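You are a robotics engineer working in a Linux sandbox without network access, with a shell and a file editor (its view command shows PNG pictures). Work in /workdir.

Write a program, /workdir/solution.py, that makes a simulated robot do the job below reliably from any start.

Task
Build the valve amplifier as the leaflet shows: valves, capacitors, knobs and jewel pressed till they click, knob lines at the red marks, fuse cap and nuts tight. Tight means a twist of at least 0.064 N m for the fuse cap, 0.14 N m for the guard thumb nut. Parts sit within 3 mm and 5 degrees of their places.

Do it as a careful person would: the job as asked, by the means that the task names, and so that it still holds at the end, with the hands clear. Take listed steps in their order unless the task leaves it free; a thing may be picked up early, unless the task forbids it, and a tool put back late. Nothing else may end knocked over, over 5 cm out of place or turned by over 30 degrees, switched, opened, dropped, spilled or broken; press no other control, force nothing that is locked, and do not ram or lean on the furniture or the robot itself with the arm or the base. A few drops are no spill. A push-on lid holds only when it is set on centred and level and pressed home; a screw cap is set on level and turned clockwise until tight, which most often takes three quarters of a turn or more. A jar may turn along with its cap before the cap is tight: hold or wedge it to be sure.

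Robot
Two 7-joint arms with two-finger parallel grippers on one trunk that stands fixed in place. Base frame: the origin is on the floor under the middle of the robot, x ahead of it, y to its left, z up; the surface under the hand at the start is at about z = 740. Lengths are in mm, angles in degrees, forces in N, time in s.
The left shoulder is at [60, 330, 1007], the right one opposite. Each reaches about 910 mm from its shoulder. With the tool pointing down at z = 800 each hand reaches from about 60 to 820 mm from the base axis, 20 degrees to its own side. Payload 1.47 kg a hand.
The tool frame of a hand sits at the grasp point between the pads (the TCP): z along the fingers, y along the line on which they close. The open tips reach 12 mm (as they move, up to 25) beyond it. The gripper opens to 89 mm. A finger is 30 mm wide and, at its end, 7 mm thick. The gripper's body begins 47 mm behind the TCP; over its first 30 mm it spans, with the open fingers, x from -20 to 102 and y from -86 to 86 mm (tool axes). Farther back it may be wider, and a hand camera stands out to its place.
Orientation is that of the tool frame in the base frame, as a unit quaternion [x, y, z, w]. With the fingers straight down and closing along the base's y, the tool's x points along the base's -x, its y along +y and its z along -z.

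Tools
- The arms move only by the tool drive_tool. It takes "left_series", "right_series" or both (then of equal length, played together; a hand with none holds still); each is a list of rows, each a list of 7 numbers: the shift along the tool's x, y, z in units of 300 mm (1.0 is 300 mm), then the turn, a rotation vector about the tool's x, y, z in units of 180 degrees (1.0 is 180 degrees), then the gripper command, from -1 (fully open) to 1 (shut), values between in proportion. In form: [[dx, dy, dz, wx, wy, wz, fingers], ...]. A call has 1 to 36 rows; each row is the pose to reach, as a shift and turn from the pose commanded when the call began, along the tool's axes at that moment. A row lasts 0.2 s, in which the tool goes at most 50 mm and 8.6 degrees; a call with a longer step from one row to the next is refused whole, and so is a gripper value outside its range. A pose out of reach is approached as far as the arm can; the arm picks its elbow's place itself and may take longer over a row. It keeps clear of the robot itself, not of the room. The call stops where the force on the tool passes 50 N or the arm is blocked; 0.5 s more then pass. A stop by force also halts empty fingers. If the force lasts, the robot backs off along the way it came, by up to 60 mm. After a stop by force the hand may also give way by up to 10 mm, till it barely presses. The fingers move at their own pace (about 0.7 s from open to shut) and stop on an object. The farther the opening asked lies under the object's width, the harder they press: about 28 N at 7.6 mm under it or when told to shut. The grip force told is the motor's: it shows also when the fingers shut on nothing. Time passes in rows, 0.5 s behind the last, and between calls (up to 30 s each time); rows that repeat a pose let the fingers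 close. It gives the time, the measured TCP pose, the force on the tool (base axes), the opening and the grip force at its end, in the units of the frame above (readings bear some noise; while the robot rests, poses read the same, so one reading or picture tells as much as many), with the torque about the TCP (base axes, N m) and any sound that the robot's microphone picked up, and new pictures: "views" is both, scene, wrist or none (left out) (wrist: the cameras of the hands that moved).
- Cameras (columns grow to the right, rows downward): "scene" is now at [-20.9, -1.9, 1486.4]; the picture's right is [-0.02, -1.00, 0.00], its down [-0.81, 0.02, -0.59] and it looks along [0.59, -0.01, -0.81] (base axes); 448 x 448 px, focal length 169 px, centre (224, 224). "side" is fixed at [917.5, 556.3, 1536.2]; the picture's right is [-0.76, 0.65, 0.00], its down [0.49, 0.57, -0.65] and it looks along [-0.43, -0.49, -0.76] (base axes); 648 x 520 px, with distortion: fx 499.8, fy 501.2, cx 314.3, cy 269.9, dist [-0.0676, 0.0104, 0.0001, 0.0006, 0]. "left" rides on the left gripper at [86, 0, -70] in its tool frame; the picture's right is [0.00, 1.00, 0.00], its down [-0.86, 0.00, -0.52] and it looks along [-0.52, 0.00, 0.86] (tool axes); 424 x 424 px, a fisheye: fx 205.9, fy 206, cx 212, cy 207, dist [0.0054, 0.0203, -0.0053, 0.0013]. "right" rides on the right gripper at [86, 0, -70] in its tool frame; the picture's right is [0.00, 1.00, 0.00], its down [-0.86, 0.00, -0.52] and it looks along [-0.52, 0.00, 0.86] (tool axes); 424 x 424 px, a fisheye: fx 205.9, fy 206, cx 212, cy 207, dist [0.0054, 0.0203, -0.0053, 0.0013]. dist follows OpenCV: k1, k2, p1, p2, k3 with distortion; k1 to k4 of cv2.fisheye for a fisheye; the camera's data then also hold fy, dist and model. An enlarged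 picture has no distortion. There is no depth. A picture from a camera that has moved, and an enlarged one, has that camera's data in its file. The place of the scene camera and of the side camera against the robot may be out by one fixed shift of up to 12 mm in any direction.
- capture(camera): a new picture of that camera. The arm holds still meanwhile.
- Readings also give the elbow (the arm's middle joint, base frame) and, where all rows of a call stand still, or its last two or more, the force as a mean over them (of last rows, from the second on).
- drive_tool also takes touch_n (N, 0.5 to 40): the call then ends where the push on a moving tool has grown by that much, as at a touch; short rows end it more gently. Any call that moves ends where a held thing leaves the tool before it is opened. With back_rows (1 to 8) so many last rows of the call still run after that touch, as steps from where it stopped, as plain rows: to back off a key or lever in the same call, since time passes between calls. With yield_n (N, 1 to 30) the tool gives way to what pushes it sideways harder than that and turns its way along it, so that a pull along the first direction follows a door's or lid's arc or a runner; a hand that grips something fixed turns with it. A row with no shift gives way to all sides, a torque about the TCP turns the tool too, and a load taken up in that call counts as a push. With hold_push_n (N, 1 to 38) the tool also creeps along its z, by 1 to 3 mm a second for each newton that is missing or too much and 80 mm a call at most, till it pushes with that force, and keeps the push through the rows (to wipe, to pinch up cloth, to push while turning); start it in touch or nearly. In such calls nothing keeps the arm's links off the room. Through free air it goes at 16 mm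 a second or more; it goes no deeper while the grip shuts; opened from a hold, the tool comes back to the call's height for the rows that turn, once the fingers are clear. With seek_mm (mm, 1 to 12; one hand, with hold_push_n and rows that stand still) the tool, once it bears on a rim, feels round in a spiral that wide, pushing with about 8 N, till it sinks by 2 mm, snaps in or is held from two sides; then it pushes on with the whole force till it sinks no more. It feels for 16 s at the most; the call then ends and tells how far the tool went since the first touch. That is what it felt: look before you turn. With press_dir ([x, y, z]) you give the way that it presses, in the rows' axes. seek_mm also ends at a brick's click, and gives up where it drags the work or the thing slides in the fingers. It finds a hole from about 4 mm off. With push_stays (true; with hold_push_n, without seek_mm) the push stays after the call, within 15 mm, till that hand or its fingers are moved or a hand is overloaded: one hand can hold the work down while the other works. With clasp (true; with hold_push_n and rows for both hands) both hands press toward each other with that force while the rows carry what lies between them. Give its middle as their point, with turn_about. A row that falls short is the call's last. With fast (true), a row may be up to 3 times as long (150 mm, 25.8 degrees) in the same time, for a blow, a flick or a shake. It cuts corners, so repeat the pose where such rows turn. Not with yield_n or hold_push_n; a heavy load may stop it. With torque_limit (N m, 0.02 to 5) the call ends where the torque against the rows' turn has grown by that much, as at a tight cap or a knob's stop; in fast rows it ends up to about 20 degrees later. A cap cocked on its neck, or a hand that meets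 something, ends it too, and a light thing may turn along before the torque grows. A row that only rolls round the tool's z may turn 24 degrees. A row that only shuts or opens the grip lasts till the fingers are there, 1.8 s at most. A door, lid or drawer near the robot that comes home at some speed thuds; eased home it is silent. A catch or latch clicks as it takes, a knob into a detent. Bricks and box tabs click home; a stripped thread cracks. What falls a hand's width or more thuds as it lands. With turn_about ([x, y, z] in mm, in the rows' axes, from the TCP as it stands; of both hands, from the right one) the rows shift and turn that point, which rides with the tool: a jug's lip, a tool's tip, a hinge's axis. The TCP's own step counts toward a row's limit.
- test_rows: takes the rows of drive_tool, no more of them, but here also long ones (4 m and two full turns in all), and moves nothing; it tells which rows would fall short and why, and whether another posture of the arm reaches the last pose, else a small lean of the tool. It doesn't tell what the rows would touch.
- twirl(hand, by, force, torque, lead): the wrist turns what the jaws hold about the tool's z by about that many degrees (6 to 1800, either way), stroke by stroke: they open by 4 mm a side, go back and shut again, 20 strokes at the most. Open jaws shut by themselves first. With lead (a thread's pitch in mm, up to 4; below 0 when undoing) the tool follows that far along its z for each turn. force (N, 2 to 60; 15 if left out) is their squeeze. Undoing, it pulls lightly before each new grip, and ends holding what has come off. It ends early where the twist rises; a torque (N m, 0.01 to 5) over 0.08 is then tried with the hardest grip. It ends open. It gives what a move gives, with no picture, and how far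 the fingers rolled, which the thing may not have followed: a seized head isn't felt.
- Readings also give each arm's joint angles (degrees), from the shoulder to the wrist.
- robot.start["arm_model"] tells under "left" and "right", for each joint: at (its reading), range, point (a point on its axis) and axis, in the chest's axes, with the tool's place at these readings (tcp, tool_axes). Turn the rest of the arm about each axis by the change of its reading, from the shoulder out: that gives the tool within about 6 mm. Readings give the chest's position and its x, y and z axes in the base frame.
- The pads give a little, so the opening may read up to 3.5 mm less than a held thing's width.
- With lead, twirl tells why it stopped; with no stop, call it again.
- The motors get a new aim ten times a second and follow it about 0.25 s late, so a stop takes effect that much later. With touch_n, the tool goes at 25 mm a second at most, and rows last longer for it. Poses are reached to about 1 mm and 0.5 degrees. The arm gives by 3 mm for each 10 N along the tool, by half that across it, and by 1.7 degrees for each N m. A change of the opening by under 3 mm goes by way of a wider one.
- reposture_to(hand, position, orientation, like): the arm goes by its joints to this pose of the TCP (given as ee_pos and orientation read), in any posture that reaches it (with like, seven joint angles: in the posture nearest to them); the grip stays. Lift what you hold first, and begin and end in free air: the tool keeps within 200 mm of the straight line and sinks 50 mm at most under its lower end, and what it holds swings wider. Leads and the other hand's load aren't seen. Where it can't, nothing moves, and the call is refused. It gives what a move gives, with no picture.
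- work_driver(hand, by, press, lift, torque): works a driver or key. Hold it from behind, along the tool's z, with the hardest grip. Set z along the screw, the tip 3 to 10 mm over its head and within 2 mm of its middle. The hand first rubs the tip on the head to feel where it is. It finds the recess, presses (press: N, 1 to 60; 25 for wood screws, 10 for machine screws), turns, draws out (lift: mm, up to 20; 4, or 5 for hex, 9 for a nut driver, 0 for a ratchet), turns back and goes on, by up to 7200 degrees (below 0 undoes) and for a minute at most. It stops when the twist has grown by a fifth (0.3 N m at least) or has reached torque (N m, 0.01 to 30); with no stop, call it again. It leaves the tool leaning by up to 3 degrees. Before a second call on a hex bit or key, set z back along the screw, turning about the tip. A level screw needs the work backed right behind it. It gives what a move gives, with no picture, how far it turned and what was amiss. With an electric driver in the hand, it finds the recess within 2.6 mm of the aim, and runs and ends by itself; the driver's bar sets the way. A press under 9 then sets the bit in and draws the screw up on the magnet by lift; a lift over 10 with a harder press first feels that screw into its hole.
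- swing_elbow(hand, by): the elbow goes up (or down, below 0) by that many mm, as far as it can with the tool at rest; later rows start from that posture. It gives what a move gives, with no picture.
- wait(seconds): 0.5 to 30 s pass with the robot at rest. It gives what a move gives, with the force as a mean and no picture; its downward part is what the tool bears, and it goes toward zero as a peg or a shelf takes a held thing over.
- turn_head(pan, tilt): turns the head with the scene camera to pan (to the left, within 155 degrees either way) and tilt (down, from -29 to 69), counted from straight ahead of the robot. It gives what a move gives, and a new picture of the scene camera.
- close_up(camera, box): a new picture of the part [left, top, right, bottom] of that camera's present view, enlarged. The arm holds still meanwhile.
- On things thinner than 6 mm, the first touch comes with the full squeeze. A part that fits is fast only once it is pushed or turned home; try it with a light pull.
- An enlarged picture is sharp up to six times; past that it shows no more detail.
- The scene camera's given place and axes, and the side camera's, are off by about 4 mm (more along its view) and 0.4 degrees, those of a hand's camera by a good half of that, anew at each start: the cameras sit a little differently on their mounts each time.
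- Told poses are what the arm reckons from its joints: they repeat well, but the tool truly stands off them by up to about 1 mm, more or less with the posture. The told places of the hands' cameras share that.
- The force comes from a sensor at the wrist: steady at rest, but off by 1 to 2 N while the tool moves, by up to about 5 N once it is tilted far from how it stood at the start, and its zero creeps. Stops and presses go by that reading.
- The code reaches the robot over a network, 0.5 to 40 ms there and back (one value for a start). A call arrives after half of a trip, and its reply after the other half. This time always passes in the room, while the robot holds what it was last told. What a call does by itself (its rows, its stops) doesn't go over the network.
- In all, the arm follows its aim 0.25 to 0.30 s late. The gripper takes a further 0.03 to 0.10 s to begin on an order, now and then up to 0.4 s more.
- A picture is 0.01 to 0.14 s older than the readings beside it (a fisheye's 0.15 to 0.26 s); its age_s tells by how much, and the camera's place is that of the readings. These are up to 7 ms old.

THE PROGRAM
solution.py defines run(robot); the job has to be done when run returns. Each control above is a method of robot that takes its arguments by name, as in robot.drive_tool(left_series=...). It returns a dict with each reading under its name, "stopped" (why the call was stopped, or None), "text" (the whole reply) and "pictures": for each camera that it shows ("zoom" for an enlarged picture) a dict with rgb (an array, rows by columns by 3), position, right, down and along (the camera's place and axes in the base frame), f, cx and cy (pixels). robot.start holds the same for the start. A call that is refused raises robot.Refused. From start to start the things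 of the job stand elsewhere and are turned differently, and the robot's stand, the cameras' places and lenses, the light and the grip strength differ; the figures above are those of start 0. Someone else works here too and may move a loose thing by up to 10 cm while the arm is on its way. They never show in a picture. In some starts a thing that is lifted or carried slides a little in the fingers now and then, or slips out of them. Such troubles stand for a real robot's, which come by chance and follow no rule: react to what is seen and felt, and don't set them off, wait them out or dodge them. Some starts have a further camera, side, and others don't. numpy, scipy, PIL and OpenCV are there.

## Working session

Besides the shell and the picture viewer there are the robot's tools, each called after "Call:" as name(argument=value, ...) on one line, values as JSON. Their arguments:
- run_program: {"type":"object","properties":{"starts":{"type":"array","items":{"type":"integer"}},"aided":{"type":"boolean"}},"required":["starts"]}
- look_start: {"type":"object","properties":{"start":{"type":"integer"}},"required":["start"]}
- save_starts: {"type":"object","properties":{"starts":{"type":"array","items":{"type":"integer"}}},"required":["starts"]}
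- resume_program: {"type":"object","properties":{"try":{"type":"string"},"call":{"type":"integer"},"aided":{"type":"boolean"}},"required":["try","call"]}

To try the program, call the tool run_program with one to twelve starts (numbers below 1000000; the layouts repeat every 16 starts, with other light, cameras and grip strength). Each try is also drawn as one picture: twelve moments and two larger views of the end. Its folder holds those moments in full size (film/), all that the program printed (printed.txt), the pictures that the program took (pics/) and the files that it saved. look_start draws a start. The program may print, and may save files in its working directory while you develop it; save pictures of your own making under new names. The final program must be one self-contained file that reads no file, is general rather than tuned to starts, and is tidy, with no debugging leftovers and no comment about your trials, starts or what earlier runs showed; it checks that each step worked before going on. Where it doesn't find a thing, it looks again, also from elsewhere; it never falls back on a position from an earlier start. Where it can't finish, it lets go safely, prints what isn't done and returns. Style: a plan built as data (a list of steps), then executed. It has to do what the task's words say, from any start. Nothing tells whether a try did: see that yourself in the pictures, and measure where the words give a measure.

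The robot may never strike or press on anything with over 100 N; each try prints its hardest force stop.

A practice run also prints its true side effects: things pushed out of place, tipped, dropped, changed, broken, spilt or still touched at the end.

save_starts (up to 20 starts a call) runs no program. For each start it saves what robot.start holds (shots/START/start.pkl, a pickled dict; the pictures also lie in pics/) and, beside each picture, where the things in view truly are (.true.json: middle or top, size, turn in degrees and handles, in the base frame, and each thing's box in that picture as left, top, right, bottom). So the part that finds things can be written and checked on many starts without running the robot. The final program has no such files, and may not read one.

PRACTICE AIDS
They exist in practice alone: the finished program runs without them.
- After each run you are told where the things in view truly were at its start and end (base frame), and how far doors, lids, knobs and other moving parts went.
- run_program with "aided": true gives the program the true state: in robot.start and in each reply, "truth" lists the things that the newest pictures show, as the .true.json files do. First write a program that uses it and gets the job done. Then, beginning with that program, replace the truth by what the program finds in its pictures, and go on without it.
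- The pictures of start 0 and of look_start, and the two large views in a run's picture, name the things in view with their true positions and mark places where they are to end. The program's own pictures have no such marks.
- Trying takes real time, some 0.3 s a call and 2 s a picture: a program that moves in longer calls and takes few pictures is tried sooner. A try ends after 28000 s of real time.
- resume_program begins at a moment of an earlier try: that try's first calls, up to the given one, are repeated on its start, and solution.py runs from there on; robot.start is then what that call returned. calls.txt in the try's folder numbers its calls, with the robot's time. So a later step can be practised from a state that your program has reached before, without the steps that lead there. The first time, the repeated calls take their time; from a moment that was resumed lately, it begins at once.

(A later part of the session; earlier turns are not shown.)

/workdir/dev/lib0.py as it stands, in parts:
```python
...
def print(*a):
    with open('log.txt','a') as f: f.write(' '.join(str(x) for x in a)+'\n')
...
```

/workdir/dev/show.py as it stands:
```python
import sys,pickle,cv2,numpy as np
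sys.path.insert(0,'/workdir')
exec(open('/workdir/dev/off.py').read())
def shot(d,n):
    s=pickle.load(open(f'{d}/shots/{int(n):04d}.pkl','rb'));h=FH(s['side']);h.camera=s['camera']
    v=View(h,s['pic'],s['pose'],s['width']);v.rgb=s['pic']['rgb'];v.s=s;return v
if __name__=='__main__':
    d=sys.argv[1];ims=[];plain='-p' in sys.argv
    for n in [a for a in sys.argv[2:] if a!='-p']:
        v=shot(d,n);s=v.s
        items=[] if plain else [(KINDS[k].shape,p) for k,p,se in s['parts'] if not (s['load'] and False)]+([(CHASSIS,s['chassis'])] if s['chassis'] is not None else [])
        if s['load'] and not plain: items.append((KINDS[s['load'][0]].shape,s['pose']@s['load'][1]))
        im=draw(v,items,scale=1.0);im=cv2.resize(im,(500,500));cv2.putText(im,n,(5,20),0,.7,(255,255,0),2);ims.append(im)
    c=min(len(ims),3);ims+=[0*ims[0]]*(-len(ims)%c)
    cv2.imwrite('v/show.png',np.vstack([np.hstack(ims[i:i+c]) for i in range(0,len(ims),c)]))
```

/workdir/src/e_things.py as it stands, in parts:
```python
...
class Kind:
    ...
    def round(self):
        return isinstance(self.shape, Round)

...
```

```bash
cd /workdir && f=runs/020_start34/log.txt; a=$(grep -n 'TROUBLE the small' $f | head -1 | cut -d: -f1); sed -n "$((a-48)),$((a))p" $f | cut -c1-150 | sed -E 's/ q=\[[^]]*\]//'
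```

```text
transfer small valve right True 7.4 lean 0 0 [555.7  -56.41 789.  ]
   #356 447.6 r drive 6  p[ 676.1 -291.4  840.6] F[-0.1 -0.3 -0.3] M[0.04 0.   0.  ] w30.4 
   #357 picture
confirm last small valve [ 0.01 -0.04 -0.04] -1.0 support 0.68
   #358 448.5 r drive 1  p[ 676.4 -291.4  839.5] F[ 0.1 -0.4 -0.5] M[0.04 0.02 0.  ] w30.4 
   #359 451.3 r drive 11 {'touch_n': 8} p[ 676.2 -291.2  792. ] F[-0.1 -0.3 -0.5] M[ 0.04 -0.01 -0.01] w30.4 
   #360 452.6 r drive 2  p[ 676.1 -291.2  792. ] F[-0.1 -0.3 -0.4] M[0.04 0.   0.  ] w19.6 
   #361 454.0 r drive 4  p[ 676.  -291.7  816.1] F[-0.2 -0.3 -0.7] M[ 0.04 -0.02 -0.01] w19.6 
   #362 456.0 r drive 7  p[ 675.6 -291.6  986.2] F[ 0.1 -0.5 -0.8] M[ 0.06  0.02 -0.01] w19.6 
   #363 458.4 r repos   p[556.3 -56.6 985.9] F[ 0.  -0.6 -0.4] M[ 0.07  0.01 -0.01] w19.6 
   #364 459.4 r drive 2  p[555.3 -55.5 986. ] F[ 0.1 -0.6 -0.8] M[0.07 0.02 0.  ] w19.6 
   #365 picture
chassis [-0.06 -0.16 -0.  ] 0.01 support 0.88
   #366 461.2 r drive 6  p[556.4 -56.8 855.6] F[-0.3 -0.3 -0.5] M[ 0.02 -0.03  0.  ] w19.6 
   #367 picture
load [  0.15   0.1  -12.13] [ 0.08 -0.19  0.  ] support [0.26, 0.19, 0.41]
   INHAND err [  1.46   1.68 -11.26] tilt 0 0.3 yaw 0.2
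chassis [-0.01 -0.09  0.  ] 0.06 support 0.8
   #368 462.5 r drive 3  p[556.5 -55.6 859.1] F[-0.1 -0.5 -0.7] M[0.06 0.   0.  ] w19.6 
   #369 463.6 r drive 3  p[555.4 -56.5 859.1] F[-0.3 -0.3 -0.6] M[ 0.03 -0.03  0.  ] w19.6 
aligned [-0.37 -0.06  0.44] [ 0.02 -0.27 -0.02]
   sink 60.9 [ 0.   0.  -0.1]
   #370 464.6 r drive 2  p[555.3 -56.6 857.7] F[-0.2 -0.1 -0.4] M[ 0.   -0.02  0.  ] w19.6 
   sink 59.5 [0.1 0.2 0.1]
   #371 465.6 r drive 2  p[555.4 -56.4 856.7] F[-0.1 -0.1 -0.5] M[ 0.   -0.01  0.  ] w19.6 
   sink 58.5 [0.2 0.2 0. ]
   #372 466.5 r drive 2  p[555.3 -56.3 854.3] F[-0.2 -0.3 -0.4] M[ 0.03 -0.02 -0.01] w19.6 
   sink 56.1 [0.1 0.  0.1]
   #373 467.5 r drive 2  p[555.4 -56.4 853.3] F[-0.1 -0.3 -0.5] M[0.03 0.01 0.  ] w19.6 
   sink 55.1 [0.2 0.  0. ]
   sink 55.1 [0.2 0.  0. ]
   #374 468.4 r drive 2  p[555.3 -56.4 852. ] F[-0.2 -0.3 -0.4] M[ 0.04 -0.02  0.  ] w19.6 
   sink 53.8 [0.1 0.  0.1]
   #375 469.4 r drive 2  p[555.4 -57.3 849.9] F[-0.2 -0.2 -0.4] M[ 0.02 -0.02 -0.01] w19.6 
   sink 51.7 [0.1 0.1 0.1]
   #376 470.4 r drive 2  p[555.5 -57.3 848.9] F[-0.2 -0.2 -0.6] M[ 0.02 -0.01  0.  ] w19.6 
   sink 50.7 [ 0.1  0.1 -0.1]
   #377 471.3 r drive 2  p[555.6 -57.1 847.7] F[-0.2 -0.3 -0.3] M[ 0.03 -0.01 -0.01] w19.6 
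   sink 49.5 [0.1 0.  0.2]
   #378 472.3 r drive 2  p[555.6 -57.  845.5] F[-0.1 -0.4 -0.5] M[0.04 0.   0.  ] w19.6 
   sink 47.3 [ 0.2 -0.1  0. ]
   #379 473.3 r drive 2  p[555.6 -56.9 844.2] F[-0.2 -0.2 -0.5] M[ 0.02 -0.02  0.01] w19.6 
   sink 46.0 [0.1 0.1 0. ]
   #380 474.2 r drive 2  p[555.8 -56.9 843.8] F[ 0.6  0.5 -0.1] M[ 0.04 -0.04  0.01] w19.6 
   sink 45.6 [0.9 0.8 0.4]
   #381 475.2 r drive 2  p[556.1 -56.6 842.1] F[-0.1 -0.4  1.9] M[0.03 0.01 0.01] w19.6 
   sink 43.9 [ 0.2 -0.1  2.4]
entered [ 0.33 -0.16 -5.06]
TROUBLE the small valve does not go home
```

```bash
cd /workdir && f=runs/020_start36/log.txt; a=$(grep -n 'TROUBLE' $f | head -1 | cut -d: -f1); sed -n "$((a-70)),\$p" $f | grep -E '^(STATE|confirm last|transfer|load|   INHAND|entered|feel|TROUBLE|seated|after|found small)|thud' | cut -c1-130 | head -70
```

```text
entered [-1.09  0.2  -0.21]
seated [-1.09  0.2  -0.21] [-0.26 -0.28  0.3 ] []
after support 0.51 TRUTH [-0.13 60.41 74.  ] foot 49.0 tilt 0 yaw 0
STATE 3 call 253 wall 462
transfer small valve right True 4.2 lean 0 0 [475.17  22.89 789.  ]
confirm last small valve [-0.05  0.11 -0.  ] 0.6 support 0.66
load [  0.1    0.02 -12.1 ] [ 0.   -0.08  0.  ] support [0.32, 0.28, 0.39]
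   INHAND err [ -0.08   1.4  -11.69] tilt 0 0.2 yaw -0.8
entered [ 0.1   0.32 -4.19]
TROUBLE the small valve does not go home
load [-4.23 -1.49  6.79] [-1.73  5.06  0.  ] support [0.16, 0.47, 0.2, 0.22]
   INHAND err [ 1.19  1.7  -4.74] tilt 0 5.4 yaw 0.1
transfer small valve left True 3.8 lean 0 0 [474.95  23.19 789.  ]
confirm last small valve [ 0.01 -0.07  0.01] -0.1 support 0.61
load [  0.37  -0.06 -12.82] [-0.03 -0.42  0.  ] support [0.22, 0.24, 0.5]
   INHAND err [-0.89  1.68  0.59] tilt 0 0.7 yaw 0.2
feel (1, 0) -0.1 [-1.6  0.9  5. ]
feel (1, 1) -0.7 [-1.5  0.8  5.1]
feel (0, 1) -0.8 [-1.6 -0.1  5. ]
feel (-1, 1) -0.8 [-0.4 -0.2  4.6]
feel (-1, 0) -0.9 [ 1.1 -0.7  5.4]
feel (-1, -1) -1.5 [0.6 1.  6.1]
feel (0, -1) -1.6 [0.4 2.3 6.6]
feel (1, -1) -1.7 [-0.8  2.6  7. ]
entered [ 2.66 -0.95  3.3 ]
seated [ 2.66 -0.95  3.3 ] [-0.16 -0.35 -0.07] ['heard: snap']
after support 0.29 TRUTH [-62.51 -13.35  77.  ] foot 49.0 tilt 4 yaw -1
STATE 4 call 341 wall 585
transfer large valve right True 14.7 lean 20 20 [514.5    8.33 789.  ]
confirm last large valve [-0.03 -0.27  0.05] 0.4 support 0.51
load [ 0.37 -0.06  0.17] [-0.02 -0.09  0.  ] support [0.44, 0.45, 0.21]
   INHAND err [ 0.16 -2.27  0.88] tilt 0 0.2 yaw 0.1
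feel (1, 0) -1.42 [-2.2 -1.7  6.1]
feel (1, 1) -1.51 [-3.7 -1.6  6.8]
feel (0, 1) -1.5 [-4.4 -3.3  7.1]
entered [0.36 0.55 1.39]
seated [0.36 0.55 1.39] [ 0.48 -0.19  0.25] ['heard: snap']
after support 0.41 TRUTH [-22.23 -13.01  86.  ] foot 50.0 tilt 0 yaw 0
STATE 5 call 382 wall 637
transfer large valve right False 18.2 lean 50 50 [ 516. -177.  740.]
confirm last large valve [ 0.02 -0.06  0.04] -2.4 support 0.63
load [ 0.02 -0.03 -1.24] [ 0.12 -0.19  0.  ] support [0.54, 0.54, 0.58, 0.58]
   INHAND err [ 0.01  1.25 -0.06] tilt 0 0.1 yaw -0.1
transfer large valve left True 5.4 lean 0 0 [555.91  -6.18 789.  ]
confirm last large valve [-0.11 -0.29  0.07] 0.2 support 0.59
load [-0.29  0.23 -0.17] [ 0.2   0.48 -0.  ] support [0.56, 0.55, 0.43]
   INHAND err [-0.32  1.33  0.29] tilt 0 0.6 yaw -4.7
entered [-0.71 -0.11  0.32]
seated [-0.71 -0.11  0.32] [-0.96 -0.91  0.66] ['heard: snap']
after support 0.38 TRUTH [ 20.46 -13.97  85.  ] foot 49.0 tilt 1 yaw -4
STATE 6 call 449 wall 733
transfer small valve right True 7.3 lean 0 0 [595.55 -21.17 789.  ]
confirm last small valve [0.13 0.19 0.  ] -0.6 support 0.53
load [  0.06  -0.22 -14.63] [-0.17 -0.14 -0.  ] support [0.3, 0.16, 0.38]
   INHAND err [  0.93   1.33 -13.96] tilt 0 0.3 yaw 1.1
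entered [-0.02  0.32 -5.44]
TROUBLE the small valve does not go home
load [-0.49 -0.21 -9.08] [-0.12  0.37 -0.  ] support [0.13, 0.12, 0.17, 0.18]
   INHAND err [  0.96   1.77 -23.23] tilt 0 0.5 yaw 1.2
TROUBLE the small valve is not where it was seen
found small valve 0.67 [ 535.61 -145.53  749.94] lying
transfer small valve left False 4.9 lean 0 90 [471.5  230.34 750.3 ]
confirm last small valve [0.25 0.08 0.02] 0.1 support 0.45
load [-1.16  0.29  0.93] [-0.34 -1.45 -0.07] support [0.59, 0.58, 0.59, 0.23]
   INHAND err [ 1.01 -1.81 -1.99] tilt 91 91.6 yaw -0.5
transfer small valve left False 14.0 lean 40 50 [495. 531. 740.]
confirm last small valve [ 0.01  0.19 -0.01] 0.3 support 0.67
   #612 785.2 l drive 8  p[426.6 242.5 972.1] F[-0.5 -0.7  0.1] M[ 0.1  -0.07  0.1 ] w6.4 q=[ 33  56  23 -39]  heard: thud
TROUBLE the small valve slipped out of the fingers
found small valve 0.66 [481.14 290.94 749.98] lying
```

```bash
cd /workdir && for s in 32 33 34 35 36 37; do grep -E '^(transfer|load|   INHAND)' runs/020_start$s/log.txt | awk -v s=$s '/^transfer/{n=$2" "$3; first=1} /^load/{l=$0} /INHAND/{if(first){print s,n,"|",l,"|",$0}; first=0}' ; done | sed -E 's/  +/ /g; s/load \[ ?([^ ]+) ([^ ]+) ([^ ]+) ?\] \[[^]]*\]/dz \3/' | python3 -c "
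import sys,re
for l in sys.stdin:
    m=re.search(r'dz (\S+) .*INHAND err \[ ?(\S+) (\S+) (\S+?) ?\]',l)
    if not m: continue
    dz,ex,ey,ez=map(float,m.groups())
    true=-dz+ez
    if abs(dz)>2 or abs(true)>2.2: print(l.split('|')[0],'est slide',-dz,'true',round(true,1),l.split('support')[1].split('|')[0],l.split('tilt')[1].strip())
"
```

```text
32 capacitor right  est slide 2.09 true 2.4  [0.27, 0.46, 0.46]  0 0.2 yaw
33 capacitor right  est slide 2.56 true 2.5  [0.29, 0.45, 0.44]  0 0.3 yaw
33 small valve  est slide -1.19 true -2.9  [0.67, 0.67, 0.67, 0.67]  94 94.0 yaw 0.3
34 small valve  est slide 12.13 true 0.9  [0.26, 0.19, 0.41]  0 0.3 yaw 0.2
34 small valve  est slide 14.39 true 0.1  [0.19, 0.22, 0.41]  0 0.1 yaw 1.0
34 small valve  est slide 12.28 true 1.3  [0.16, 0.25, 0.42]  0 0.5 yaw 2.2
34 small valve  est slide 13.64 true 0.9  [0.2, 0.18, 0.37]  0 0.2 yaw 1.2
34 small valve  est slide 11.48 true 0.8  [0.22, 0.21, 0.43]  0 0.4 yaw -0.1
34 small valve  est slide 14.09 true 0.5  [0.21, 0.2, 0.43]  0 0.1 yaw 0.3
34 small valve  est slide 13.45 true 1.1  [0.21, 0.25, 0.41]  0 0.3 yaw 2.1
35 small valve  est slide 13.1 true 0.4  [0.32, 0.18, 0.37]  0 0.4 yaw -0.1
35 guard plate  est slide -6.26 true -1.7  [0.2, 0.25, 0.23, 0.25]  11 2.1 yaw
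36 small valve  est slide 12.1 true 0.4  [0.32, 0.28, 0.39]  0 0.2 yaw -0.8
36 small valve  est slide 12.82 true 13.4  [0.22, 0.24, 0.5]  0 0.7 yaw 0.2
36 small valve  est slide 14.63 true 0.7  [0.3, 0.16, 0.38]  0 0.3 yaw 1.1
36 small valve  est slide -0.93 true -2.9  [0.59, 0.58, 0.59, 0.23]  91 91.6 yaw -0.5
36 small valve  est slide 13.44 true 0.8  [0.36, 0.2, 0.43]  0 0.4 yaw -0.0
36 small valve  est slide 12.86 true 0.5  [0.32, 0.16, 0.42]  0 0.3 yaw -0.0
36 small valve  est slide 13.24 true 1.0  [0.36, 0.21, 0.43]  0 0.7 yaw 0.1
37 transformer cover  est slide 5.58 true 4.7  [0.18, 0.64, 0.62]  0 0.2 yaw
37 large valve  est slide 3.13 true 4.7  [0.32, 0.42, 0.42]  0 0.5 yaw 2.8
```

```bash
cd /workdir && f=runs/020_start36/log.txt; a=$(grep -n 'transfer small valve left True 3.8' $f | head -1 | cut -d: -f1); sed -n "$((a)),$((a+75))p" $f | grep -v '   sink' | cut -c1-130 | sed -E 's/ q=\[[^]]*\]//'
```

```text
transfer small valve left True 3.8 lean 0 0 [474.95  23.19 789.  ]
   #308 387.7 l drive 6  p[ 519.3 -176.1  833.4] F[-0.1 -0.3  0.8] M[ 0.07 -0.04  0.01] w30.4 
   #309 picture
confirm last small valve [ 0.01 -0.07  0.01] -0.1 support 0.61
   #310 388.6 l drive 1  p[ 520.5 -176.   833.6] F[-0.2 -0.4  0.7] M[ 0.06 -0.06  0.01] w30.4 
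   #311 391.3 l drive 11 {'touch_n': 8} p[ 520.  -175.2  786.4] F[-0.3 -0.5  0.2] M[ 0.08 -0.06  0.01] w30.4 
   #312 392.5 l drive 2  p[ 519.6 -175.3  787.3] F[-0.5 -1.1  1.3] M[ 0.1  -0.08  0.  ] w19.6 
   #313 393.9 l drive 4  p[ 519.7 -175.5  811.6] F[ 0.  -0.2 -0.2] M[ 0.05 -0.03  0.01] w19.6 
   #314 396.2 l drive 8  p[ 511.1 -165.4  987.7] F[-0.1 -0.8  0.5] M[ 0.13 -0.04  0.01] w19.6 
   #315 398.2 l repos   p[474.9  23.  987. ] F[ 0.2 -0.8  0.3] M[0.14 0.01 0.01] w19.6 
   #316 399.2 l drive 2  p[473.7  23.3 987.8] F[ 0.1 -0.2 -0.1] M[ 0.04 -0.02  0.01] w19.6 
   #317 picture
chassis [-1.08 -0.42 -0.  ] 0.08 support 0.9
   #318 401.0 l drive 6  p[474.4  22.6 857.4] F[-0.1 -0.5  0.7] M[ 0.09 -0.04  0.01] w19.6 
   #319 picture
load [  0.37  -0.06 -12.82] [-0.03 -0.42  0.  ] support [0.22, 0.24, 0.5]
   INHAND err [-0.89  1.68  0.59] tilt 0 0.7 yaw 0.2
chassis [1.19 0.02 0.  ] -0.07 support 0.79
   #320 402.2 l drive 3  p[474.3  22.8 860.3] F[-0.6 -0.4  0.5] M[ 0.09 -0.06  0.01] w19.6 
aligned [-0.38 -0.04 -0.3 ] [-0.15 -0.12 -0.07]
   #321 403.2 l drive 2  p[474.4  22.7 859.2] F[-0.8 -0.3  2.9] M[0.11 0.01 0.  ] w19.6 
   #322 404.2 l drive 2  p[474.1  22.4 858.5] F[-0.8 -0.3  3.7] M[0.13 0.04 0.01] w19.6 
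   #323 405.1 l drive 2  p[474.2  22.4 858. ] F[-1.7  0.4  5.7] M[0.14 0.05 0.01] w19.6 
feel (1, 0) -0.1 [-1.6  0.9  5. ]
   #324 406.1 l drive 2  p[474.7  22.5 857.6] F[-2.1 -0.1  4.7] M[0.15 0.06 0.01] w19.6 
   #325 407.1 l drive 2  p[475.   22.5 857.4] F[-1.6  0.3  5.8] M[0.16 0.03 0.01] w19.6 
feel (1, 1) -0.7 [-1.5  0.8  5.1]
   #326 408.0 l drive 2  p[475.   22.6 857.3] F[-1.7 -0.6  5.7] M[0.09 0.02 0.  ] w19.6 
feel (0, 1) -0.8 [-1.6 -0.1  5. ]
   #327 409.0 l drive 2  p[474.8  22.7 857.3] F[-0.5 -0.7  5.3] M[ 0.04 -0.06  0.02] w19.6 
feel (-1, 1) -0.8 [-0.4 -0.2  4.6]
   #328 410.0 l drive 2  p[474.6  22.6 857.2] F[ 1.7 -1.8  4.3] M[ 0.05 -0.16  0.01] w19.6 
   #329 410.9 l drive 2  p[474.6  22.5 857.2] F[ 1.  -1.2  6.1] M[ 0.09 -0.12  0.01] w19.6 
feel (-1, 0) -0.9 [ 1.1 -0.7  5.4]
   #330 411.9 l drive 2  p[474.9  22.2 856.6] F[0.5 0.5 6.8] M[ 0.16 -0.09  0.02] w19.6 
feel (-1, -1) -1.5 [0.6 1.  6.1]
   #331 412.9 l drive 2  p[474.9  22.  856.5] F[0.3 1.8 7.3] M[ 0.23 -0.07  0.  ] w19.6 
feel (0, -1) -1.6 [0.4 2.3 6.6]
   #332 413.8 l drive 2  p[475.2  21.9 856.4] F[-0.9  2.1  7.7] M[0.23 0.01 0.01] w19.6 
feel (1, -1) -1.7 [-0.8  2.6  7. ]
   #333 414.8 l drive 2  p[475.8  21.6 856.1] F[-1.5  1.6  7.3] M[0.24 0.02 0.01] w19.6 
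   #334 415.8 l drive 2  p[476.2  21.6 855.9] F[-1.1  0.9  8.9] M[0.22 0.01 0.01] w19.6 
   #335 416.7 l drive 2  p[476.6  21.7 855.9] F[-0.1  1.3  9.8] M[0.2  0.02 0.02] w19.6 
   #336 417.7 l drive 2  p[477.2  21.8 855.1] F[-0.4  0.7 11.6] M[ 0.14 -0.03  0.01] w19.6 
   #337 418.7 l drive 2  p[477.1  21.9 852.4] F[0.4 0.  8.3] M[ 0.06 -0.03  0.01] w19.6  heard: snap
entered [ 2.66 -0.95  3.3 ]
seated [ 2.66 -0.95  3.3 ] [-0.16 -0.35 -0.07] ['heard: snap']
   #338 420.3 l drive 2  p[477.1  21.9 852.4] F[ 0.  -0.5  0.1] M[ 0.08 -0.02  0.01] w30.4 
   #339 421.6 l drive 4  p[474.2  22.2 892.5] F[-0.3 -0.7  0.2] M[ 0.12 -0.07  0.01] w30.4 
   #340 422.4 l drive 1  p[474.2  22.2 892.1] F[ 0.  -0.8  0.3] M[ 0.13 -0.02  0.02] w30.4 
   #341 picture
after support 0.29 TRUTH [-62.51 -13.35  77.  ] foot 49.0 tilt 4 yaw -1
STATE 4 call 341 wall 585
STEP ['large valve'] 422.4
   #342 423.9 l drive 3  p[474.   22.7 965.3] F[-0.2 -0.4  0.4] M[ 0.06 -0.06  0.01] w30.4 
   #343 426.9 l repos   p[ 300.7  560.1 1080.1] F[-0.3 -0.5  0.4] M[ 0.09 -0.07  0.  ] w30.4 
   #344 427.9 l drive 2  p[ 299.5  560.3 1080.1] F[-0.2 -0.7  0.4] M[ 0.11 -0.04  0.01] w30.4 
```

```bash
cd /workdir && f=runs/020_start36/log.txt; for a in $(grep -n 'TROUBLE the small valve slipped' $f | cut -d: -f1); do sed -n "$((a-12)),$((a))p" $f | grep -v picture | cut -c1-150 | sed -E 's/ M\[[^]]*\]//'; echo; done; grep -E '^(found small|TROUBLE|transfer small)' $f | tail -14
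```

```text
confirm small valve [-0.12 -0.76 -0.  ] support 0.63 [472.06 230.49 750.29]
   #604 774.5 l repos   p[425.8 241.7 969.2] F[ 0.3 -0.3  0. ] w30.4 q=[ 39  64  27 -45] 
   #605 775.5 l drive 2  p[426.8 241.9 970.1] F[-0.5 -0.7  0.4] w30.4 q=[ 39  64  27 -45] 
transfer small valve left False 14.0 lean 40 50 [495. 531. 740.]
   #606 777.5 l drive 7  p[404.  248.  797.7] F[-0.1 -0.2  0.1] w30.4 q=[  84  146   22 -120] 
confirm last small valve [ 0.01  0.19 -0.01] 0.3 support 0.67
   #608 778.3 l drive 1  p[405.1 246.8 798. ] F[-0.3 -0.2  0.3] w30.4 q=[  84  147   21 -119] 
   #609 780.4 l drive 8 {'touch_n': 8} p[426.1 242.  771.7] F[-0.5 -0.5  0.3] w30.4 q=[ 102  150   26 -121] 
   #610 781.6 l drive 2  p[426.1 242.  771.9] F[-0.4 -0.3  0.8] w19.6 q=[ 102  150   26 -121] 
   #611 783.0 l drive 4  p[426.1 242.2 796.6] F[-0.2 -0.3  0.2] w19.6 q=[  91  146   21 -121] 
   #612 785.2 l drive 8  p[426.6 242.5 972.1] F[-0.5 -0.7  0.1] w6.4 q=[ 33  56  23 -39]  heard: thud
TROUBLE the small valve slipped out of the fingers

   #867 1130.4 l repos   p[444.2 236.1 965.4] F[ 0.2 -0.4 -0.3] w30.4 q=[ 2  1 62  4] 
   #868 1131.3 l drive 2  p[444.2 236.5 965.2] F[-0.1 -0.1  0.1] w30.4 q=[ 2  0 62  4] 
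transfer small valve left True 7.4 lean 0 0 [595.1 -21.  789. ]
   #869 1133.1 l drive 6  p[443.4 236.2 833.3] F[-0.1 -0.5 -0.1] w30.4 q=[ 2  0 38  4] 
confirm last small valve [-0.08  0.04 -0.03] -0.4 support 0.67
   #871 1134.0 l drive 1  p[444.4 237.3 833.7] F[-0.3 -0.8 -0.3] w30.4 q=[ 2  0 38  4] 
   #872 1136.8 l drive 11 {'touch_n': 8} p[444.4 236.3 785.8] F[ 0.4 -0.5  0.4] w30.4 q=[ 2 -1 30  4] 
   #873 1137.9 l drive 2  p[444.4 236.3 785.8] F[ 0.3 -0.3  0.3] w19.6 q=[ 2 -1 30  4] 
   #874 1139.3 l drive 4  p[444.4 236.7 810.9] F[ 0.  -0.7 -0.2] w19.6 q=[ 2  0 34  4] 
   #875 1141.5 l drive 8  p[443.4 236.7 986.3] F[ 0.1 -0.5 -0.4] w19.6 q=[ 2  1 66  3] 
   #876 1143.7 l repos   p[595.  -19.7 985.2] F[ 0.2 -0.5  0.2] w0.0 q=[  0   0  81 -17] stopped (left hand): the held thing left
TROUBLE the small valve slipped out of the fingers

confirm small valve [ 0.18  0.01 -0.03] support 0.74 [495.22 531.2  739.96]
   #1003 1315.1 l repos   p[494.7 532.1 965.1] F[ 0.  -0.4 -0.3] w30.4 q=[   7    0   63 -111] 
   #1004 1316.0 l drive 2  p[495.9 530.8 965.2] F[ 0.  -0.9 -0.2] w30.4 q=[   7    0   63 -111] 
transfer small valve left True 7.4 lean 0 0 [576.04 -33.33 789.  ]
   #1005 1317.8 l drive 6  p[494.6 530.5 833.5] F[-0.2 -0.7 -0.1] w30.4 q=[   6   -2   43 -110] 
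confirm last small valve [ 0.07  0.09 -0.03] 0.5 support 0.68
   #1007 1318.7 l drive 1  p[495.3 531.3 833.5] F[ 0.  -0.7 -0.2] w30.4 q=[   6   -2   42 -110] 
   #1008 1321.5 l drive 11 {'touch_n': 8} p[495.3 531.3 786.4] F[ 0.2 -0.3 -0.2] w30.4 q=[   5   -3   35 -108] 
   #1009 1322.6 l drive 2  p[495.3 531.3 786.4] F[ 0.2 -0.5 -0.5] w19.6 q=[   5   -3   35 -108] 
   #1010 1324.0 l drive 4  p[494.9 530.9 811.7] F[ 0.1 -0.6 -0.7] w0.0 q=[   6   -3   39 -109] 
TROUBLE the small valve slipped out of the fingers

transfer small valve left True 7.2 lean 0 0 [595.18 -21.1  789.  ]
TROUBLE the small valve does not go home
transfer small valve left True 7.3 lean 0 0 [595.09 -21.04 789.  ]
TROUBLE the small valve does not go home
transfer small valve left True 7.4 lean 0 0 [595.1 -21.  789. ]
TROUBLE the small valve slipped out of the fingers
found small valve 0.57 [528.98 143.56 749.95] lying
transfer small valve left False 16.6 lean 30 60 [495. 531. 740.]
transfer small valve left True 7.4 lean 0 0 [576.04 -33.33 789.  ]
TROUBLE the small valve slipped out of the fingers
found small valve 0.65 [581.9  371.99 749.96] lying
TROUBLE the small valve is out of reach
found small valve 0.56 [582.02 371.76 749.96] lying
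TROUBLE the small valve is out of reach
```

```bash
cd /workdir && for s in 32 35; do f=runs/020_start$s/log.txt; a=$(grep -n 'STATE 14 ' $f | cut -d: -f1); b=$(grep -n 'TROUBLE the chassis' $f | head -1 | cut -d: -f1); echo == $s;  sed -n "$((a)),$((b+22))p" $f | cut -c1-140 | sed -E 's/ q=\[[^]]*\]//; s/  +/ /g'; done | grep -v 'repos' | head -120
```

```text
== 32
STATE 14 call 777 wall 1032
STEP ['guard plate'] 958.4
 #778 959.6 l drive 3 p[582.3 17.5 964.9] F[ 0. -0.3 -0.3] M[0.05 0.02 0.01] w64.0 
 #780 962.5 l drive 2 p[700. 285.2 964.9] F[ 0.5 -0.3 -0.2] M[0.06 0.08 0.02] w64.0 
 #781 picture
confirm guard plate [ 0.12 -0.75 0.04] support 0.79 [699.97 285.12 755.18]
 #782 963.5 l drive 2 p[699.9 285.1 966. ] F[ 0.1 -0.5 -0.2] M[0.08 0.03 0.01] w64.0 
transfer guard plate left True 3.7 lean 0 0 [485.43 -38.81 874. ]
 #783 965.4 l drive 7 p[699.2 286. 793.5] F[ 0. -0.4 0. ] M[0.06 0.01 0.02] w64.0 
 #784 picture
confirm last guard plate [0.01 0.32 0.15] -0.0 support 0.72
 #785 966.2 l drive 1 p[700.4 284.5 794.9] F[ 0.2 -0.6 -0.3] M[0.09 0.04 0.01] w64.0 
 #786 968.0 l drive 6 {'touch_n': 8} p[700.5 285.6 774.4] F[ 0.5 -0.2 0.2] M[0.04 0.09 0.02] w64.0 
 #787 969.3 l drive 2 p[700.3 285.6 774.3] F[ 0.5 -0.3 0.2] M[-0.07 0.08 0.02] w54.0 
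 #788 970.7 l drive 4 p[699.9 285.7 799.8] F[ 0.4 -0.7 -1.4] M[0.11 0.06 0.01] w54.0 
 #789 972.6 l drive 7 p[699.9 285.4 964.1] F[ 0.3 -0.3 -2. ] M[0.05 0.06 0.02] w54.0 
 #791 977.3 l drive 2 p[485.2 -38.7 965.6] F[ 0.1 0. -1.4] M[0.01 0.04 0.02] w54.0 
 #792 picture
chassis [-0.21 0.7 -0. ] -0.01 support 0.43
 #794 981.6 l drive 2 p[ 489.6 26.9 1059.6] F[ 0.2 -0.2 -1.5] M[0.04 0.04 0.03] w54.0 
 #795 picture
 #797 985.9 l drive 2 p[ 426.5 -47. 1060.1] F[ 0.2 -0.3 -1.6] M[0.05 0.05 0.01] w54.0 
 #798 picture
chassis [-0.35 0.66 -0. ] -0.12 support 0.21
chassis [ 2.72 -1.8 0. ] -0.41 support 0.11
chassis [ 3.2 -3.95 0. ] -0.3 support 0.12
chassis [-4.78 2.04 -0. ] 1.21 support 0.23
TROUBLE the chassis is not found
 #800 990.0 l drive 2 p[401.9 494.9 965.2] F[ 0.1 -0.3 -1.3] M[0.05 0.03 0.02] w54.0 
 #801 992.0 l drive 7 p[401.2 493.9 784.2] F[-0.2 -0.3 -1. ] M[ 0.05 -0.02 0.02] w54.0 
 #802 picture
load [-0.64 -0.36 0.02] [ 0. -0.02 -0.06] support [0.66, 0.66, 0.65, 0.65]
 INHAND err [ 0.52 -0.35 0.24] tilt 0 0.3 yaw 
 #803 993.0 l drive 2 p[402.8 495.5 767.5] F[ 0.2 -0.6 -1.1] M[0.1 0.05 0.02] w54.0 
 #804 995.0 l drive 18 {'touch_n': 3} p[403.1 495.6 762.6] F[ 0.1 -0.4 -0.3] M[ 0.08 -0.02 0.02] w54.0 stopped in row 7 (
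 #805 996.1 l drive 2 p[403.1 495.6 762.6] F[ 0.1 -0.5 0.1] M[0.07 0.01 0.02] w73.5 
 #806 997.5 l drive 4 p[402.7 495.9 818.2] F[-0.2 -0.8 0.2] M[0.12 0. 0.02] w73.5 
 #807 999.2 l drive 6 p[401.8 495.5 964.2] F[ 0. -0.4 0.1] M[0.07 0.02 0.02] w73.5 
STEP ['guard plate'] 999.2
 #809 1001.3 l drive 2 p[ 300.5 560.2 1080. ] F[-0.1 -0.2 -0.3] M[ 0.03 -0.02 0.03] w73.5 
 #811 1003.8 r drive 2 p[ 339.9 -500.1 1053.7] F[-1.4 0.6 -0.1] M[-0.08 -0.21 -0.02] w0.0 
 #812 picture
 #813 picture
 #815 1006.5 r drive 2 p[ 341.3 -300.2 1053.4] F[-1.4 0.5 0. ] M[-0.06 -0.21 -0.02] w0.0 
 #816 picture
 #817 picture
== 35
STATE 14 call 700 wall 1006
STEP ['guard plate'] 902.8
 #701 904.2 l drive 3 p[591.7 -70. 964.8] F[ 0. -0.9 -0.6] M[ 0.14 0. -0.03] w64.1 
 #703 907.9 l drive 2 p[716. 209.1 965.5] F[ 0. -1.2 -0.7] M[ 0.19 0. -0.03] w64.1 
 #704 picture
confirm guard plate [0.42 0.28 0.06] support 0.76 [716.4 209.44 755.11]
 #705 908.9 l drive 2 p[716.2 209.2 964.3] F[ 0. -1. -0.5] M[ 0.16 0. -0.03] w64.1 
transfer guard plate left True 3.8 lean 0 0 [ 487.97 -112.07 874. ]
 #706 910.8 l drive 7 p[716. 210.8 794. ] F[ 0.2 -1. -0.4] M[ 0.16 0.03 -0.03] w64.1 
 #707 picture
confirm last guard plate [-0.01 0.12 0.12] -0.0 support 0.76
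 #708 911.8 l drive 1 p[715.9 209.4 794. ] F[ 0.2 -0.9 -0.7] M[ 0.14 0.03 -0.02] w64.1 
 #709 913.3 l drive 5 {'touch_n': 8} p[717.1 209.2 775.1] F[ 0. -1. -0.7] M[ 0.16 0.01 -0.03] w64.1 
 #710 914.7 l drive 2 p[716.9 209.3 774.9] F[ 0.2 -1. -1. ] M[ 0.04 -0.02 0. ] w54.0 
 #711 916.0 l drive 4 p[716.7 209.4 799.6] F[ 0.1 -1.1 -2.3] M[ 0.17 0.02 -0.02] w54.0 
 #712 918.1 l drive 7 p[716.7 210. 965.3] F[ 0.3 -1.1 -1.9] M[ 0.17 0.04 -0.03] w54.0 
 #714 922.6 l drive 2 p[ 488.1 -112.3 965.4] F[ 0.2 -1.1 -2.1] M[ 0.18 0.04 -0.03] w54.0 
 #715 picture
chassis [-0.51 0.82 0. ] 0.16 support 0.44
 #717 926.9 l drive 2 p[ 498.6 -46.8 1060.5] F[ 0.2 -1.1 -2.1] M[ 0.18 0.03 -0.04] w54.0 
 #718 picture
 #720 931.1 l drive 2 p[ 429. -115. 1060.3] F[ 0.1 -1. -1.9] M[ 0.17 0.02 -0.04] w54.0 
 #721 picture
chassis [0.1 1.68 0. ] -0.01 support 0.29
chassis [ 1.33 -1.28 0. ] 0.29 support 0.16
chassis [0.72 4.86 0. ] 0.73 support 0.17
chassis [ 2.17 -3.2 -0. ] 0.12 support 0.18
TROUBLE the chassis is not found
 #723 934.9 l drive 2 p[420.3 91.8 965. ] F[ 0. -1.2 -1.8] M[ 0.18 0. -0.03] w54.0 
 #724 936.8 l drive 7 p[420.7 92.5 785. ] F[ 0.1 -1. -2. ] M[ 0.16 0.02 -0.04] w54.0 
 #725 picture
load [ 1.19 -0.88 6.26] [-1.12 -1.68 0.25] support [0.2, 0.25, 0.23, 0.25]
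 INHAND err [-1.47 0.84 4.57] tilt 11 2.1 yaw 
 #726 937.8 l drive 2 p[424.5 91.2 774. ] F[-0.5 -0.4 19.6] M[0.28 0.09 0.05] w53.6 
 #727 939.0 l drive 19 {'touch_n': 3} p[424.6 91.2 774. ] F[ 0.4 -0.9 0.3] M[ 0.38 0.21 -0.06] w53.6 stopped in row 3 (
 #728 940.1 l drive 2 p[424.7 91.1 774. ] F[ 0.1 -1.1 -0.6] M[ 0.17 0.03 -0.03] w73.1 
 #729 941.6 l drive 4 p[425.3 90.6 829.6] F[ 0.1 -0.7 -0.6] M[ 0.12 0.02 -0.04] w73.1 
 #730 943.3 l drive 6 p[425.1 90.5 964.8] F[ 0. -1.1 -0.9] M[ 0.17 0.01 -0.03] w73.1 
STEP ['guard plate'] 943.3
 #732 946.8 l drive 2 p[ 300.2 560.6 1080.1] F[ 0.2 -0.9 -0.6] M[ 0.14 0.04 -0.03] w73.1 
 #734 949.1 r drive 2 p[ 340.6 -500.4 1053.7] F[-0.5 0.1 -0.4] M[-0.01 -0.11 0.01] w0.0 
 #735 picture
 #736 picture
 #738 951.8 r drive 2 p[ 341. -300.5 1053.7] F[-0.6 0.1 -0.6] M[ 0. -0.12 0.01] w0.0 
 #739 picture
 #740 picture
```

```bash
cd /workdir && python3 dev/show.py runs/020_start32 792 795 798 && cp v/show.png v/a.png && python3 dev/show.py runs/020_start35 715 725 && cp v/show.png v/b.png; for s in 32 33 34 35 36 37; do grep -E '^chassis' runs/020_start$s/log.txt | awk '{printf "%s ", $NF}' | cut -c1-260; echo; done
```

```text
0.86 0.82 0.87 0.81 0.88 0.81 0.88 0.66 0.88 0.83 0.91 0.84 0.89 0.81 0.85 0.63 0.8 0.77 0.83 0.77 0.76 0.86 0.68 0.84 0.67 0.79 0.61 0.87 0.8 0.85 0.8 0.43 0.21 0.11 0.12 0.23 0.86 0.83 0.85 0.84 0.86 0.84 0.85 0.83 0.86 0.84 0.85 0.88 0.87 

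0.78 0.85 0.68 0.85 0.81 0.83 0.68 0.9 0.72 0.88 0.8 0.89 0.78 0.85 0.67 0.84 0.69 0.85 0.71 0.85 0.62 0.81 0.6 0.83 0.63 0.82 0.74 0.76 0.74 0.59 0.48 0.75 0.54 0.79 0.66 

0.15 0.79 0.88 0.81 0.88 0.76 0.89 0.62 0.88 0.74 0.89 0.84 0.88 0.77 0.88 0.8 0.87 0.77 0.88 0.78 0.87 0.79 0.87 0.78 0.87 0.81 0.87 0.79 0.85 0.66 0.83 0.81 0.75 0.81 0.72 0.83 0.67 0.81 0.67 0.79 0.58 0.86 0.78 0.83 0.81 0.57 0.46 0.79 0.81 0.7 0.71 

0.14 0.76 0.86 0.83 0.86 0.84 0.88 0.64 0.88 0.83 0.9 0.84 0.9 0.81 0.87 0.79 0.88 0.66 0.85 0.68 0.81 0.68 0.86 0.7 0.84 0.66 0.82 0.57 0.85 0.8 0.81 0.6 0.44 0.29 0.16 0.17 0.18 0.84 0.86 0.85 0.83 0.84 0.84 0.84 0.76 0.82 0.83 0.84 0.86 0.86 

0.77 0.88 0.82 0.88 0.74 0.88 0.8 0.92 0.82 0.9 0.79 0.87 0.72 0.89 0.8 0.88 0.78 0.89 0.88 0.86 0.77 0.86 0.76 0.88 0.77 0.88 0.78 0.88 0.89 

0.14 0.81 0.86 0.83 0.85 0.77 0.9 0.75 0.9 0.83 0.89 0.83 0.9 0.8 0.86 0.61 0.88 0.81 0.71 0.86 0.86 0.83 0.67 0.84 0.7 0.84 0.67 0.79 0.58 0.84 0.8 0.82 0.8 0.86 0.59 0.5 0.79 0.63 0.8 0.77 0.83 
```

View /workdir/v/a.png

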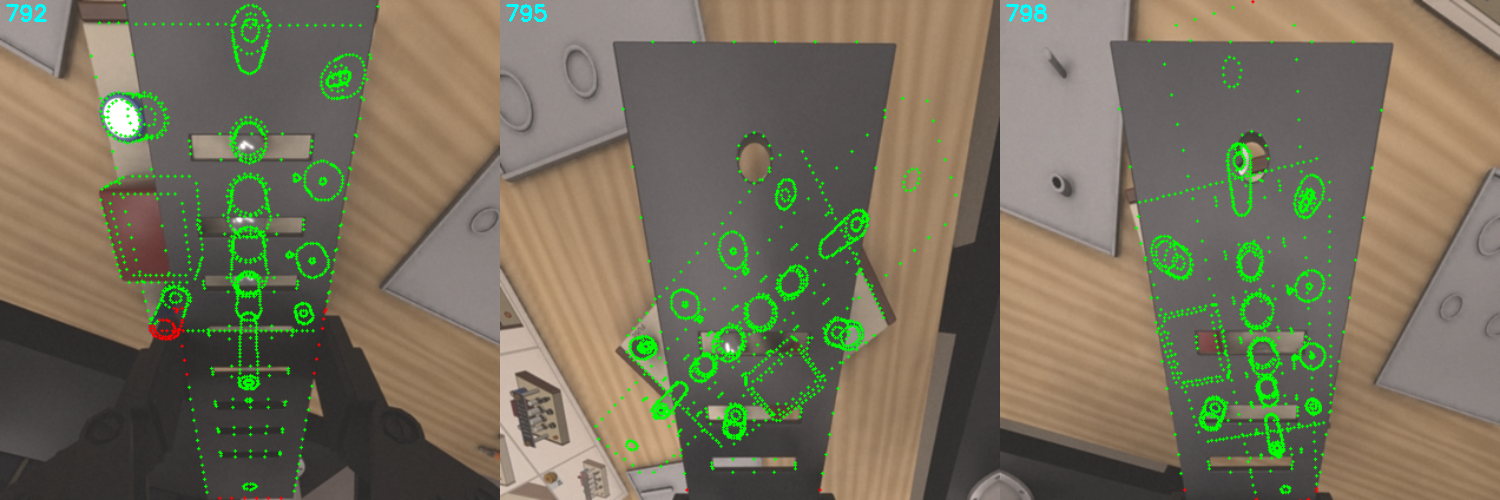

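```bash
cd /workdir && for s in 33 34 37; do f=runs/020_start$s/log.txt; a=$(grep -n 'transfer guard plate' $f | tail -1| cut -d: -f1); b=$(grep -n 'STATE 15' $f | head -1 | cut -d: -f1); echo == $s;  sed -n "$((a)),$((b))p" $f | grep -E 'picture|^chassis|^load|INHAND|aligned|feel|entered|sink' | cut -c1-110 | sed -E 's/  +/ /g' | tr '\n' ';' | cut -c1-1500; echo; done
```

```text
== 33
 #724 picture; #732 picture;chassis [-0.77 -0.56 -0. ] 0.01 support 0.59; #734 picture; #735 picture;load [-0.08 0.02 0.26] [-0.04 -0. -0.33] support [0.57, 0.57, 0.57]; INHAND err [-0.1 -0.23 0.71] tilt 0 0.1 yaw ;chassis [ 0. 0.38 -0. ] -0.0 support 0.48;aligned [-0.49 0.07 -0.19] [-0.04 0. -0.3 ]; sink 153.3 [-0.5 0.3 -0.3]; sink 151.6 [ 0. 0.1 -0.2]; sink 150.3 [-0.3 0.2 -0.6]; sink 148.9 [ 0.3 0.4 -0.4]; sink 147.5 [ 0.7 -0.2 -0.3]; sink 147.5 [ 0.7 -0.2 -0.3]; sink 136.4 [-0.1 0.2 -0.4]; sink 134.6 [-0.2 0.2 -0.4]; sink 134.3 [-0.6 0.1 2.1]; sink 134.3 [-1.4 1. 4.4];entered [-0.09 0.22 0.31]; #748 picture;

== 34
 #1049 picture; #1057 picture;chassis [-0.52 0.85 -0. ] -0.13 support 0.57; #1059 picture; #1060 picture;load [-0. 0.02 0.11] [-0.07 0.07 -0.13] support [0.71, 0.71, 0.71]; INHAND err [-0.37 -0.1 0.33] tilt 0 0.4 yaw ;chassis [ 0.06 0.34 -0. ] 0.01 support 0.46;aligned [0.06 0.08 0.34] [-0.07 -0.08 -0.1 ]; sink 153.8 [-0.1 -0.1 -0.2]; sink 152.4 [-0.2 -0.1 -0.1]; sink 150.9 [-0.1 0.1 -0.1]; sink 149.9 [ 0.1 -0.5 0.5]; sink 147.8 [ 1.2 -2.4 -0.3]; sink 147.8 [ 1.2 -2.4 -0.3]; sink 147.4 [ 0.5 -0.4 0. ]; sink 136.5 [ 0.1 -0.1 -0.1]; sink 135.5 [-0.2 -0.1 -0.1]; sink 134.6 [ 0. -0.1 1.7]; sink 134.6 [-0.5 -0.8 4.1];entered [ 0.86 -0.72 0.64]; #1074 picture;

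== 37
 #1034 picture; #1042 picture;chassis [-0.43 -0.17 -0. ] 0.1 support 0.59; #1044 picture; #1045 picture;load [-0.11 0.06 0.21] [ 0.09 -0.2 -0.14] support [0.48, 0.48, 0.23]; INHAND err [ 0.61 -0.21 0.03] tilt 1 0.7 yaw ;chassis [-0.21 -0.2 -0. ] 0.0 support 0.5;aligned [ 0.17 -0.49 -0.38] [-0.17 -0.07 -0.04]; sink 153.1 [0. 0.1 0. ]; sink 151.4 [ 0. -0.1 0. ]; sink 150.0 [-0.1 0.1 -0.1]; sink 148.6 [-0.1 -0.1 0.1]; sink 147.3 [ 0. 0. -0.1]; sink 147.3 [ 0. 0. -0.1]; sink 135.8 [-0.2 0.3 -0.2]; sink 134.4 [-0.2 0.1 0. ]; sink 134.4 [-0.2 0.3 2.7]; sink 134.4 [-1. 1.2 4.8];entered [ 0.67 -0.79 0.42]; #1058 picture;
```

```bash
cd /workdir && python3 dev/show.py runs/020_start34 1057 1059 1060
```

```text
(no output)
```

View /workdir/v/show.png

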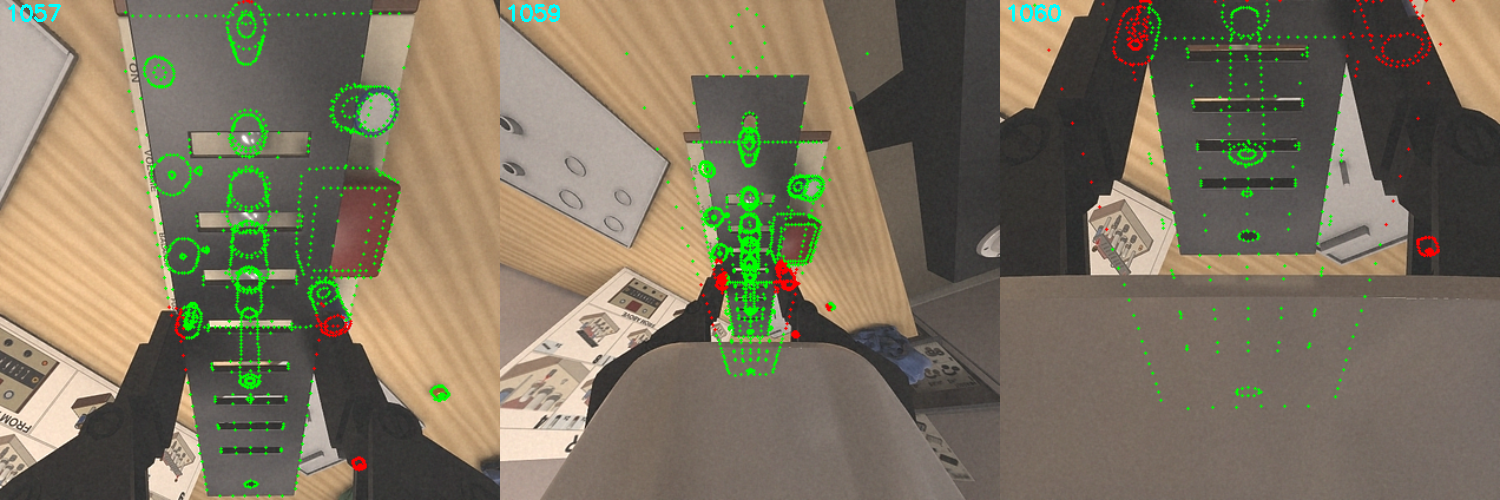

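```bash
cd /workdir && for s in 32 34 37; do f=runs/020_start$s/log.txt; for a in $(grep -n 'TROUBLE the fuse' $f | cut -d: -f1); do echo "== $s"; sed -n "$((a-14)),$((a))p" $f | grep -E 'picture|^confirm|TROUBLE|transfer' | cut -c1-130;  sed -n "$a,\$p" $f | grep -E '^found' | head -1; done; done
```

```text
== 32
   #444 picture
   #448 picture
confirm fuse cap [ 0.09 -0.01 -0.  ] support 0.77 [420.35 209.43 740.07]
transfer fuse cap left True 4.3 lean 0 0 [600.28 -39.91 803.  ]
   #451 picture
confirm last fuse cap [-0.    0.01 -0.  ] 0.0 support 0.0
TROUBLE the fuse cap is not where it was seen
found fuse cap 0.87 [355.55 133.1  750.94] up
== 34
   #686 picture
   #690 picture
confirm fuse [0. 0. 0.] support 0.08 [ 609.72 -701.57  740.  ]
   #693 picture
confirm fuse [0. 0. 0.] support 0.07 [ 609.72 -701.57  740.  ]
TROUBLE the fuse is not where it was seen
found fuse 0.6 [591.63 149.84 762.07] up
== 37
   #403 picture
   #407 picture
confirm fuse [0. 0. 0.] support 0.06 [ 437.77 -702.36  740.  ]
   #410 picture
confirm fuse [0. 0. 0.] support 0.08 [ 437.77 -702.36  740.  ]
TROUBLE the fuse is not where it was seen
found fuse 0.6 [666.38 149.1  762.06] up
== 37
   #512 picture
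   #516 picture
confirm fuse cap [ 0.06 -0.47 -0.  ] support 0.69 [708.23 248.28 745.98]
transfer fuse cap left False 3.7 lean 0 0 [504. 150. 740.]
   #519 picture
confirm last fuse cap [ 0.08  0.04 -0.01] -0.0 support 0.04
TROUBLE the fuse cap is not where it was seen
found fuse cap 0.78 [708.25 248.9  756.94] up
== 37
   #595 picture
   #596 picture
   #599 picture
confirm fuse cap [ 0.48 -0.07 -0.  ] support 0.75 [708.73 248.83 745.99]
transfer fuse cap left False 4.3 lean 0 0 [504. 150. 740.]
   #602 picture
confirm last fuse cap [ 0.03 -0.02 -0.01] -0.0 support 0.02
TROUBLE the fuse cap is not where it was seen
found fuse cap 0.81 [673.18 338.81 756.94] up
```

```bash
cd /workdir && python3 dev/show.py runs/020_start37 407 516 519 599 602 && grep -E '^found|^calib' runs/020_start37/log.txt | head -20 | cut -c1-100
```

```text
calibrated [696.39 -73.93 740.  ] 8.378858782173607 [0.8469902180156252, 0.8587286806816702] [(array
found guard plate 0.81 [820.51 240.2  757.05] up
found transformer cover 0.45 [729.1  328.66 771.  ] up
found capacitor 0.77 [ 686.14 -422.59  773.5 ] up
found capacitor 0.7 [ 813.21 -462.16  773.5 ] up
found knob 0.84 [ 662.24 -284.36  754.9 ] up
found knob 0.83 [ 623.8 -339.1  754.9] up
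found fuse cap 0.84 [708.17 248.65 756.92] up
found jewel 0.73 [ 637.06 -444.93  752.87] up
found thumb nut 0.63 [632.72 361.54 753.  ] up
found thumb nut 0.61 [571.73 260.13 746.99] up
found sleeve 0.71 [743.89 151.99 788.49] up
found sleeve 0.65 [741.56 211.85 788.44] up
found large valve 0.76 [ 861.43 -286.56  776.84] up
found large valve 0.7 [ 889.97 -381.16  776.83] up
found small valve 0.71 [ 717.58 -245.35  768.33] up
found small valve 0.64 [ 709.51 -373.78  774.3 ] up
found fuse 0.59 [ 437.77 -702.36  756.  ] up
found fuse 0.6 [666.38 149.1  762.06] up
found fuse cap 0.78 [708.25 248.9  756.94] up
```

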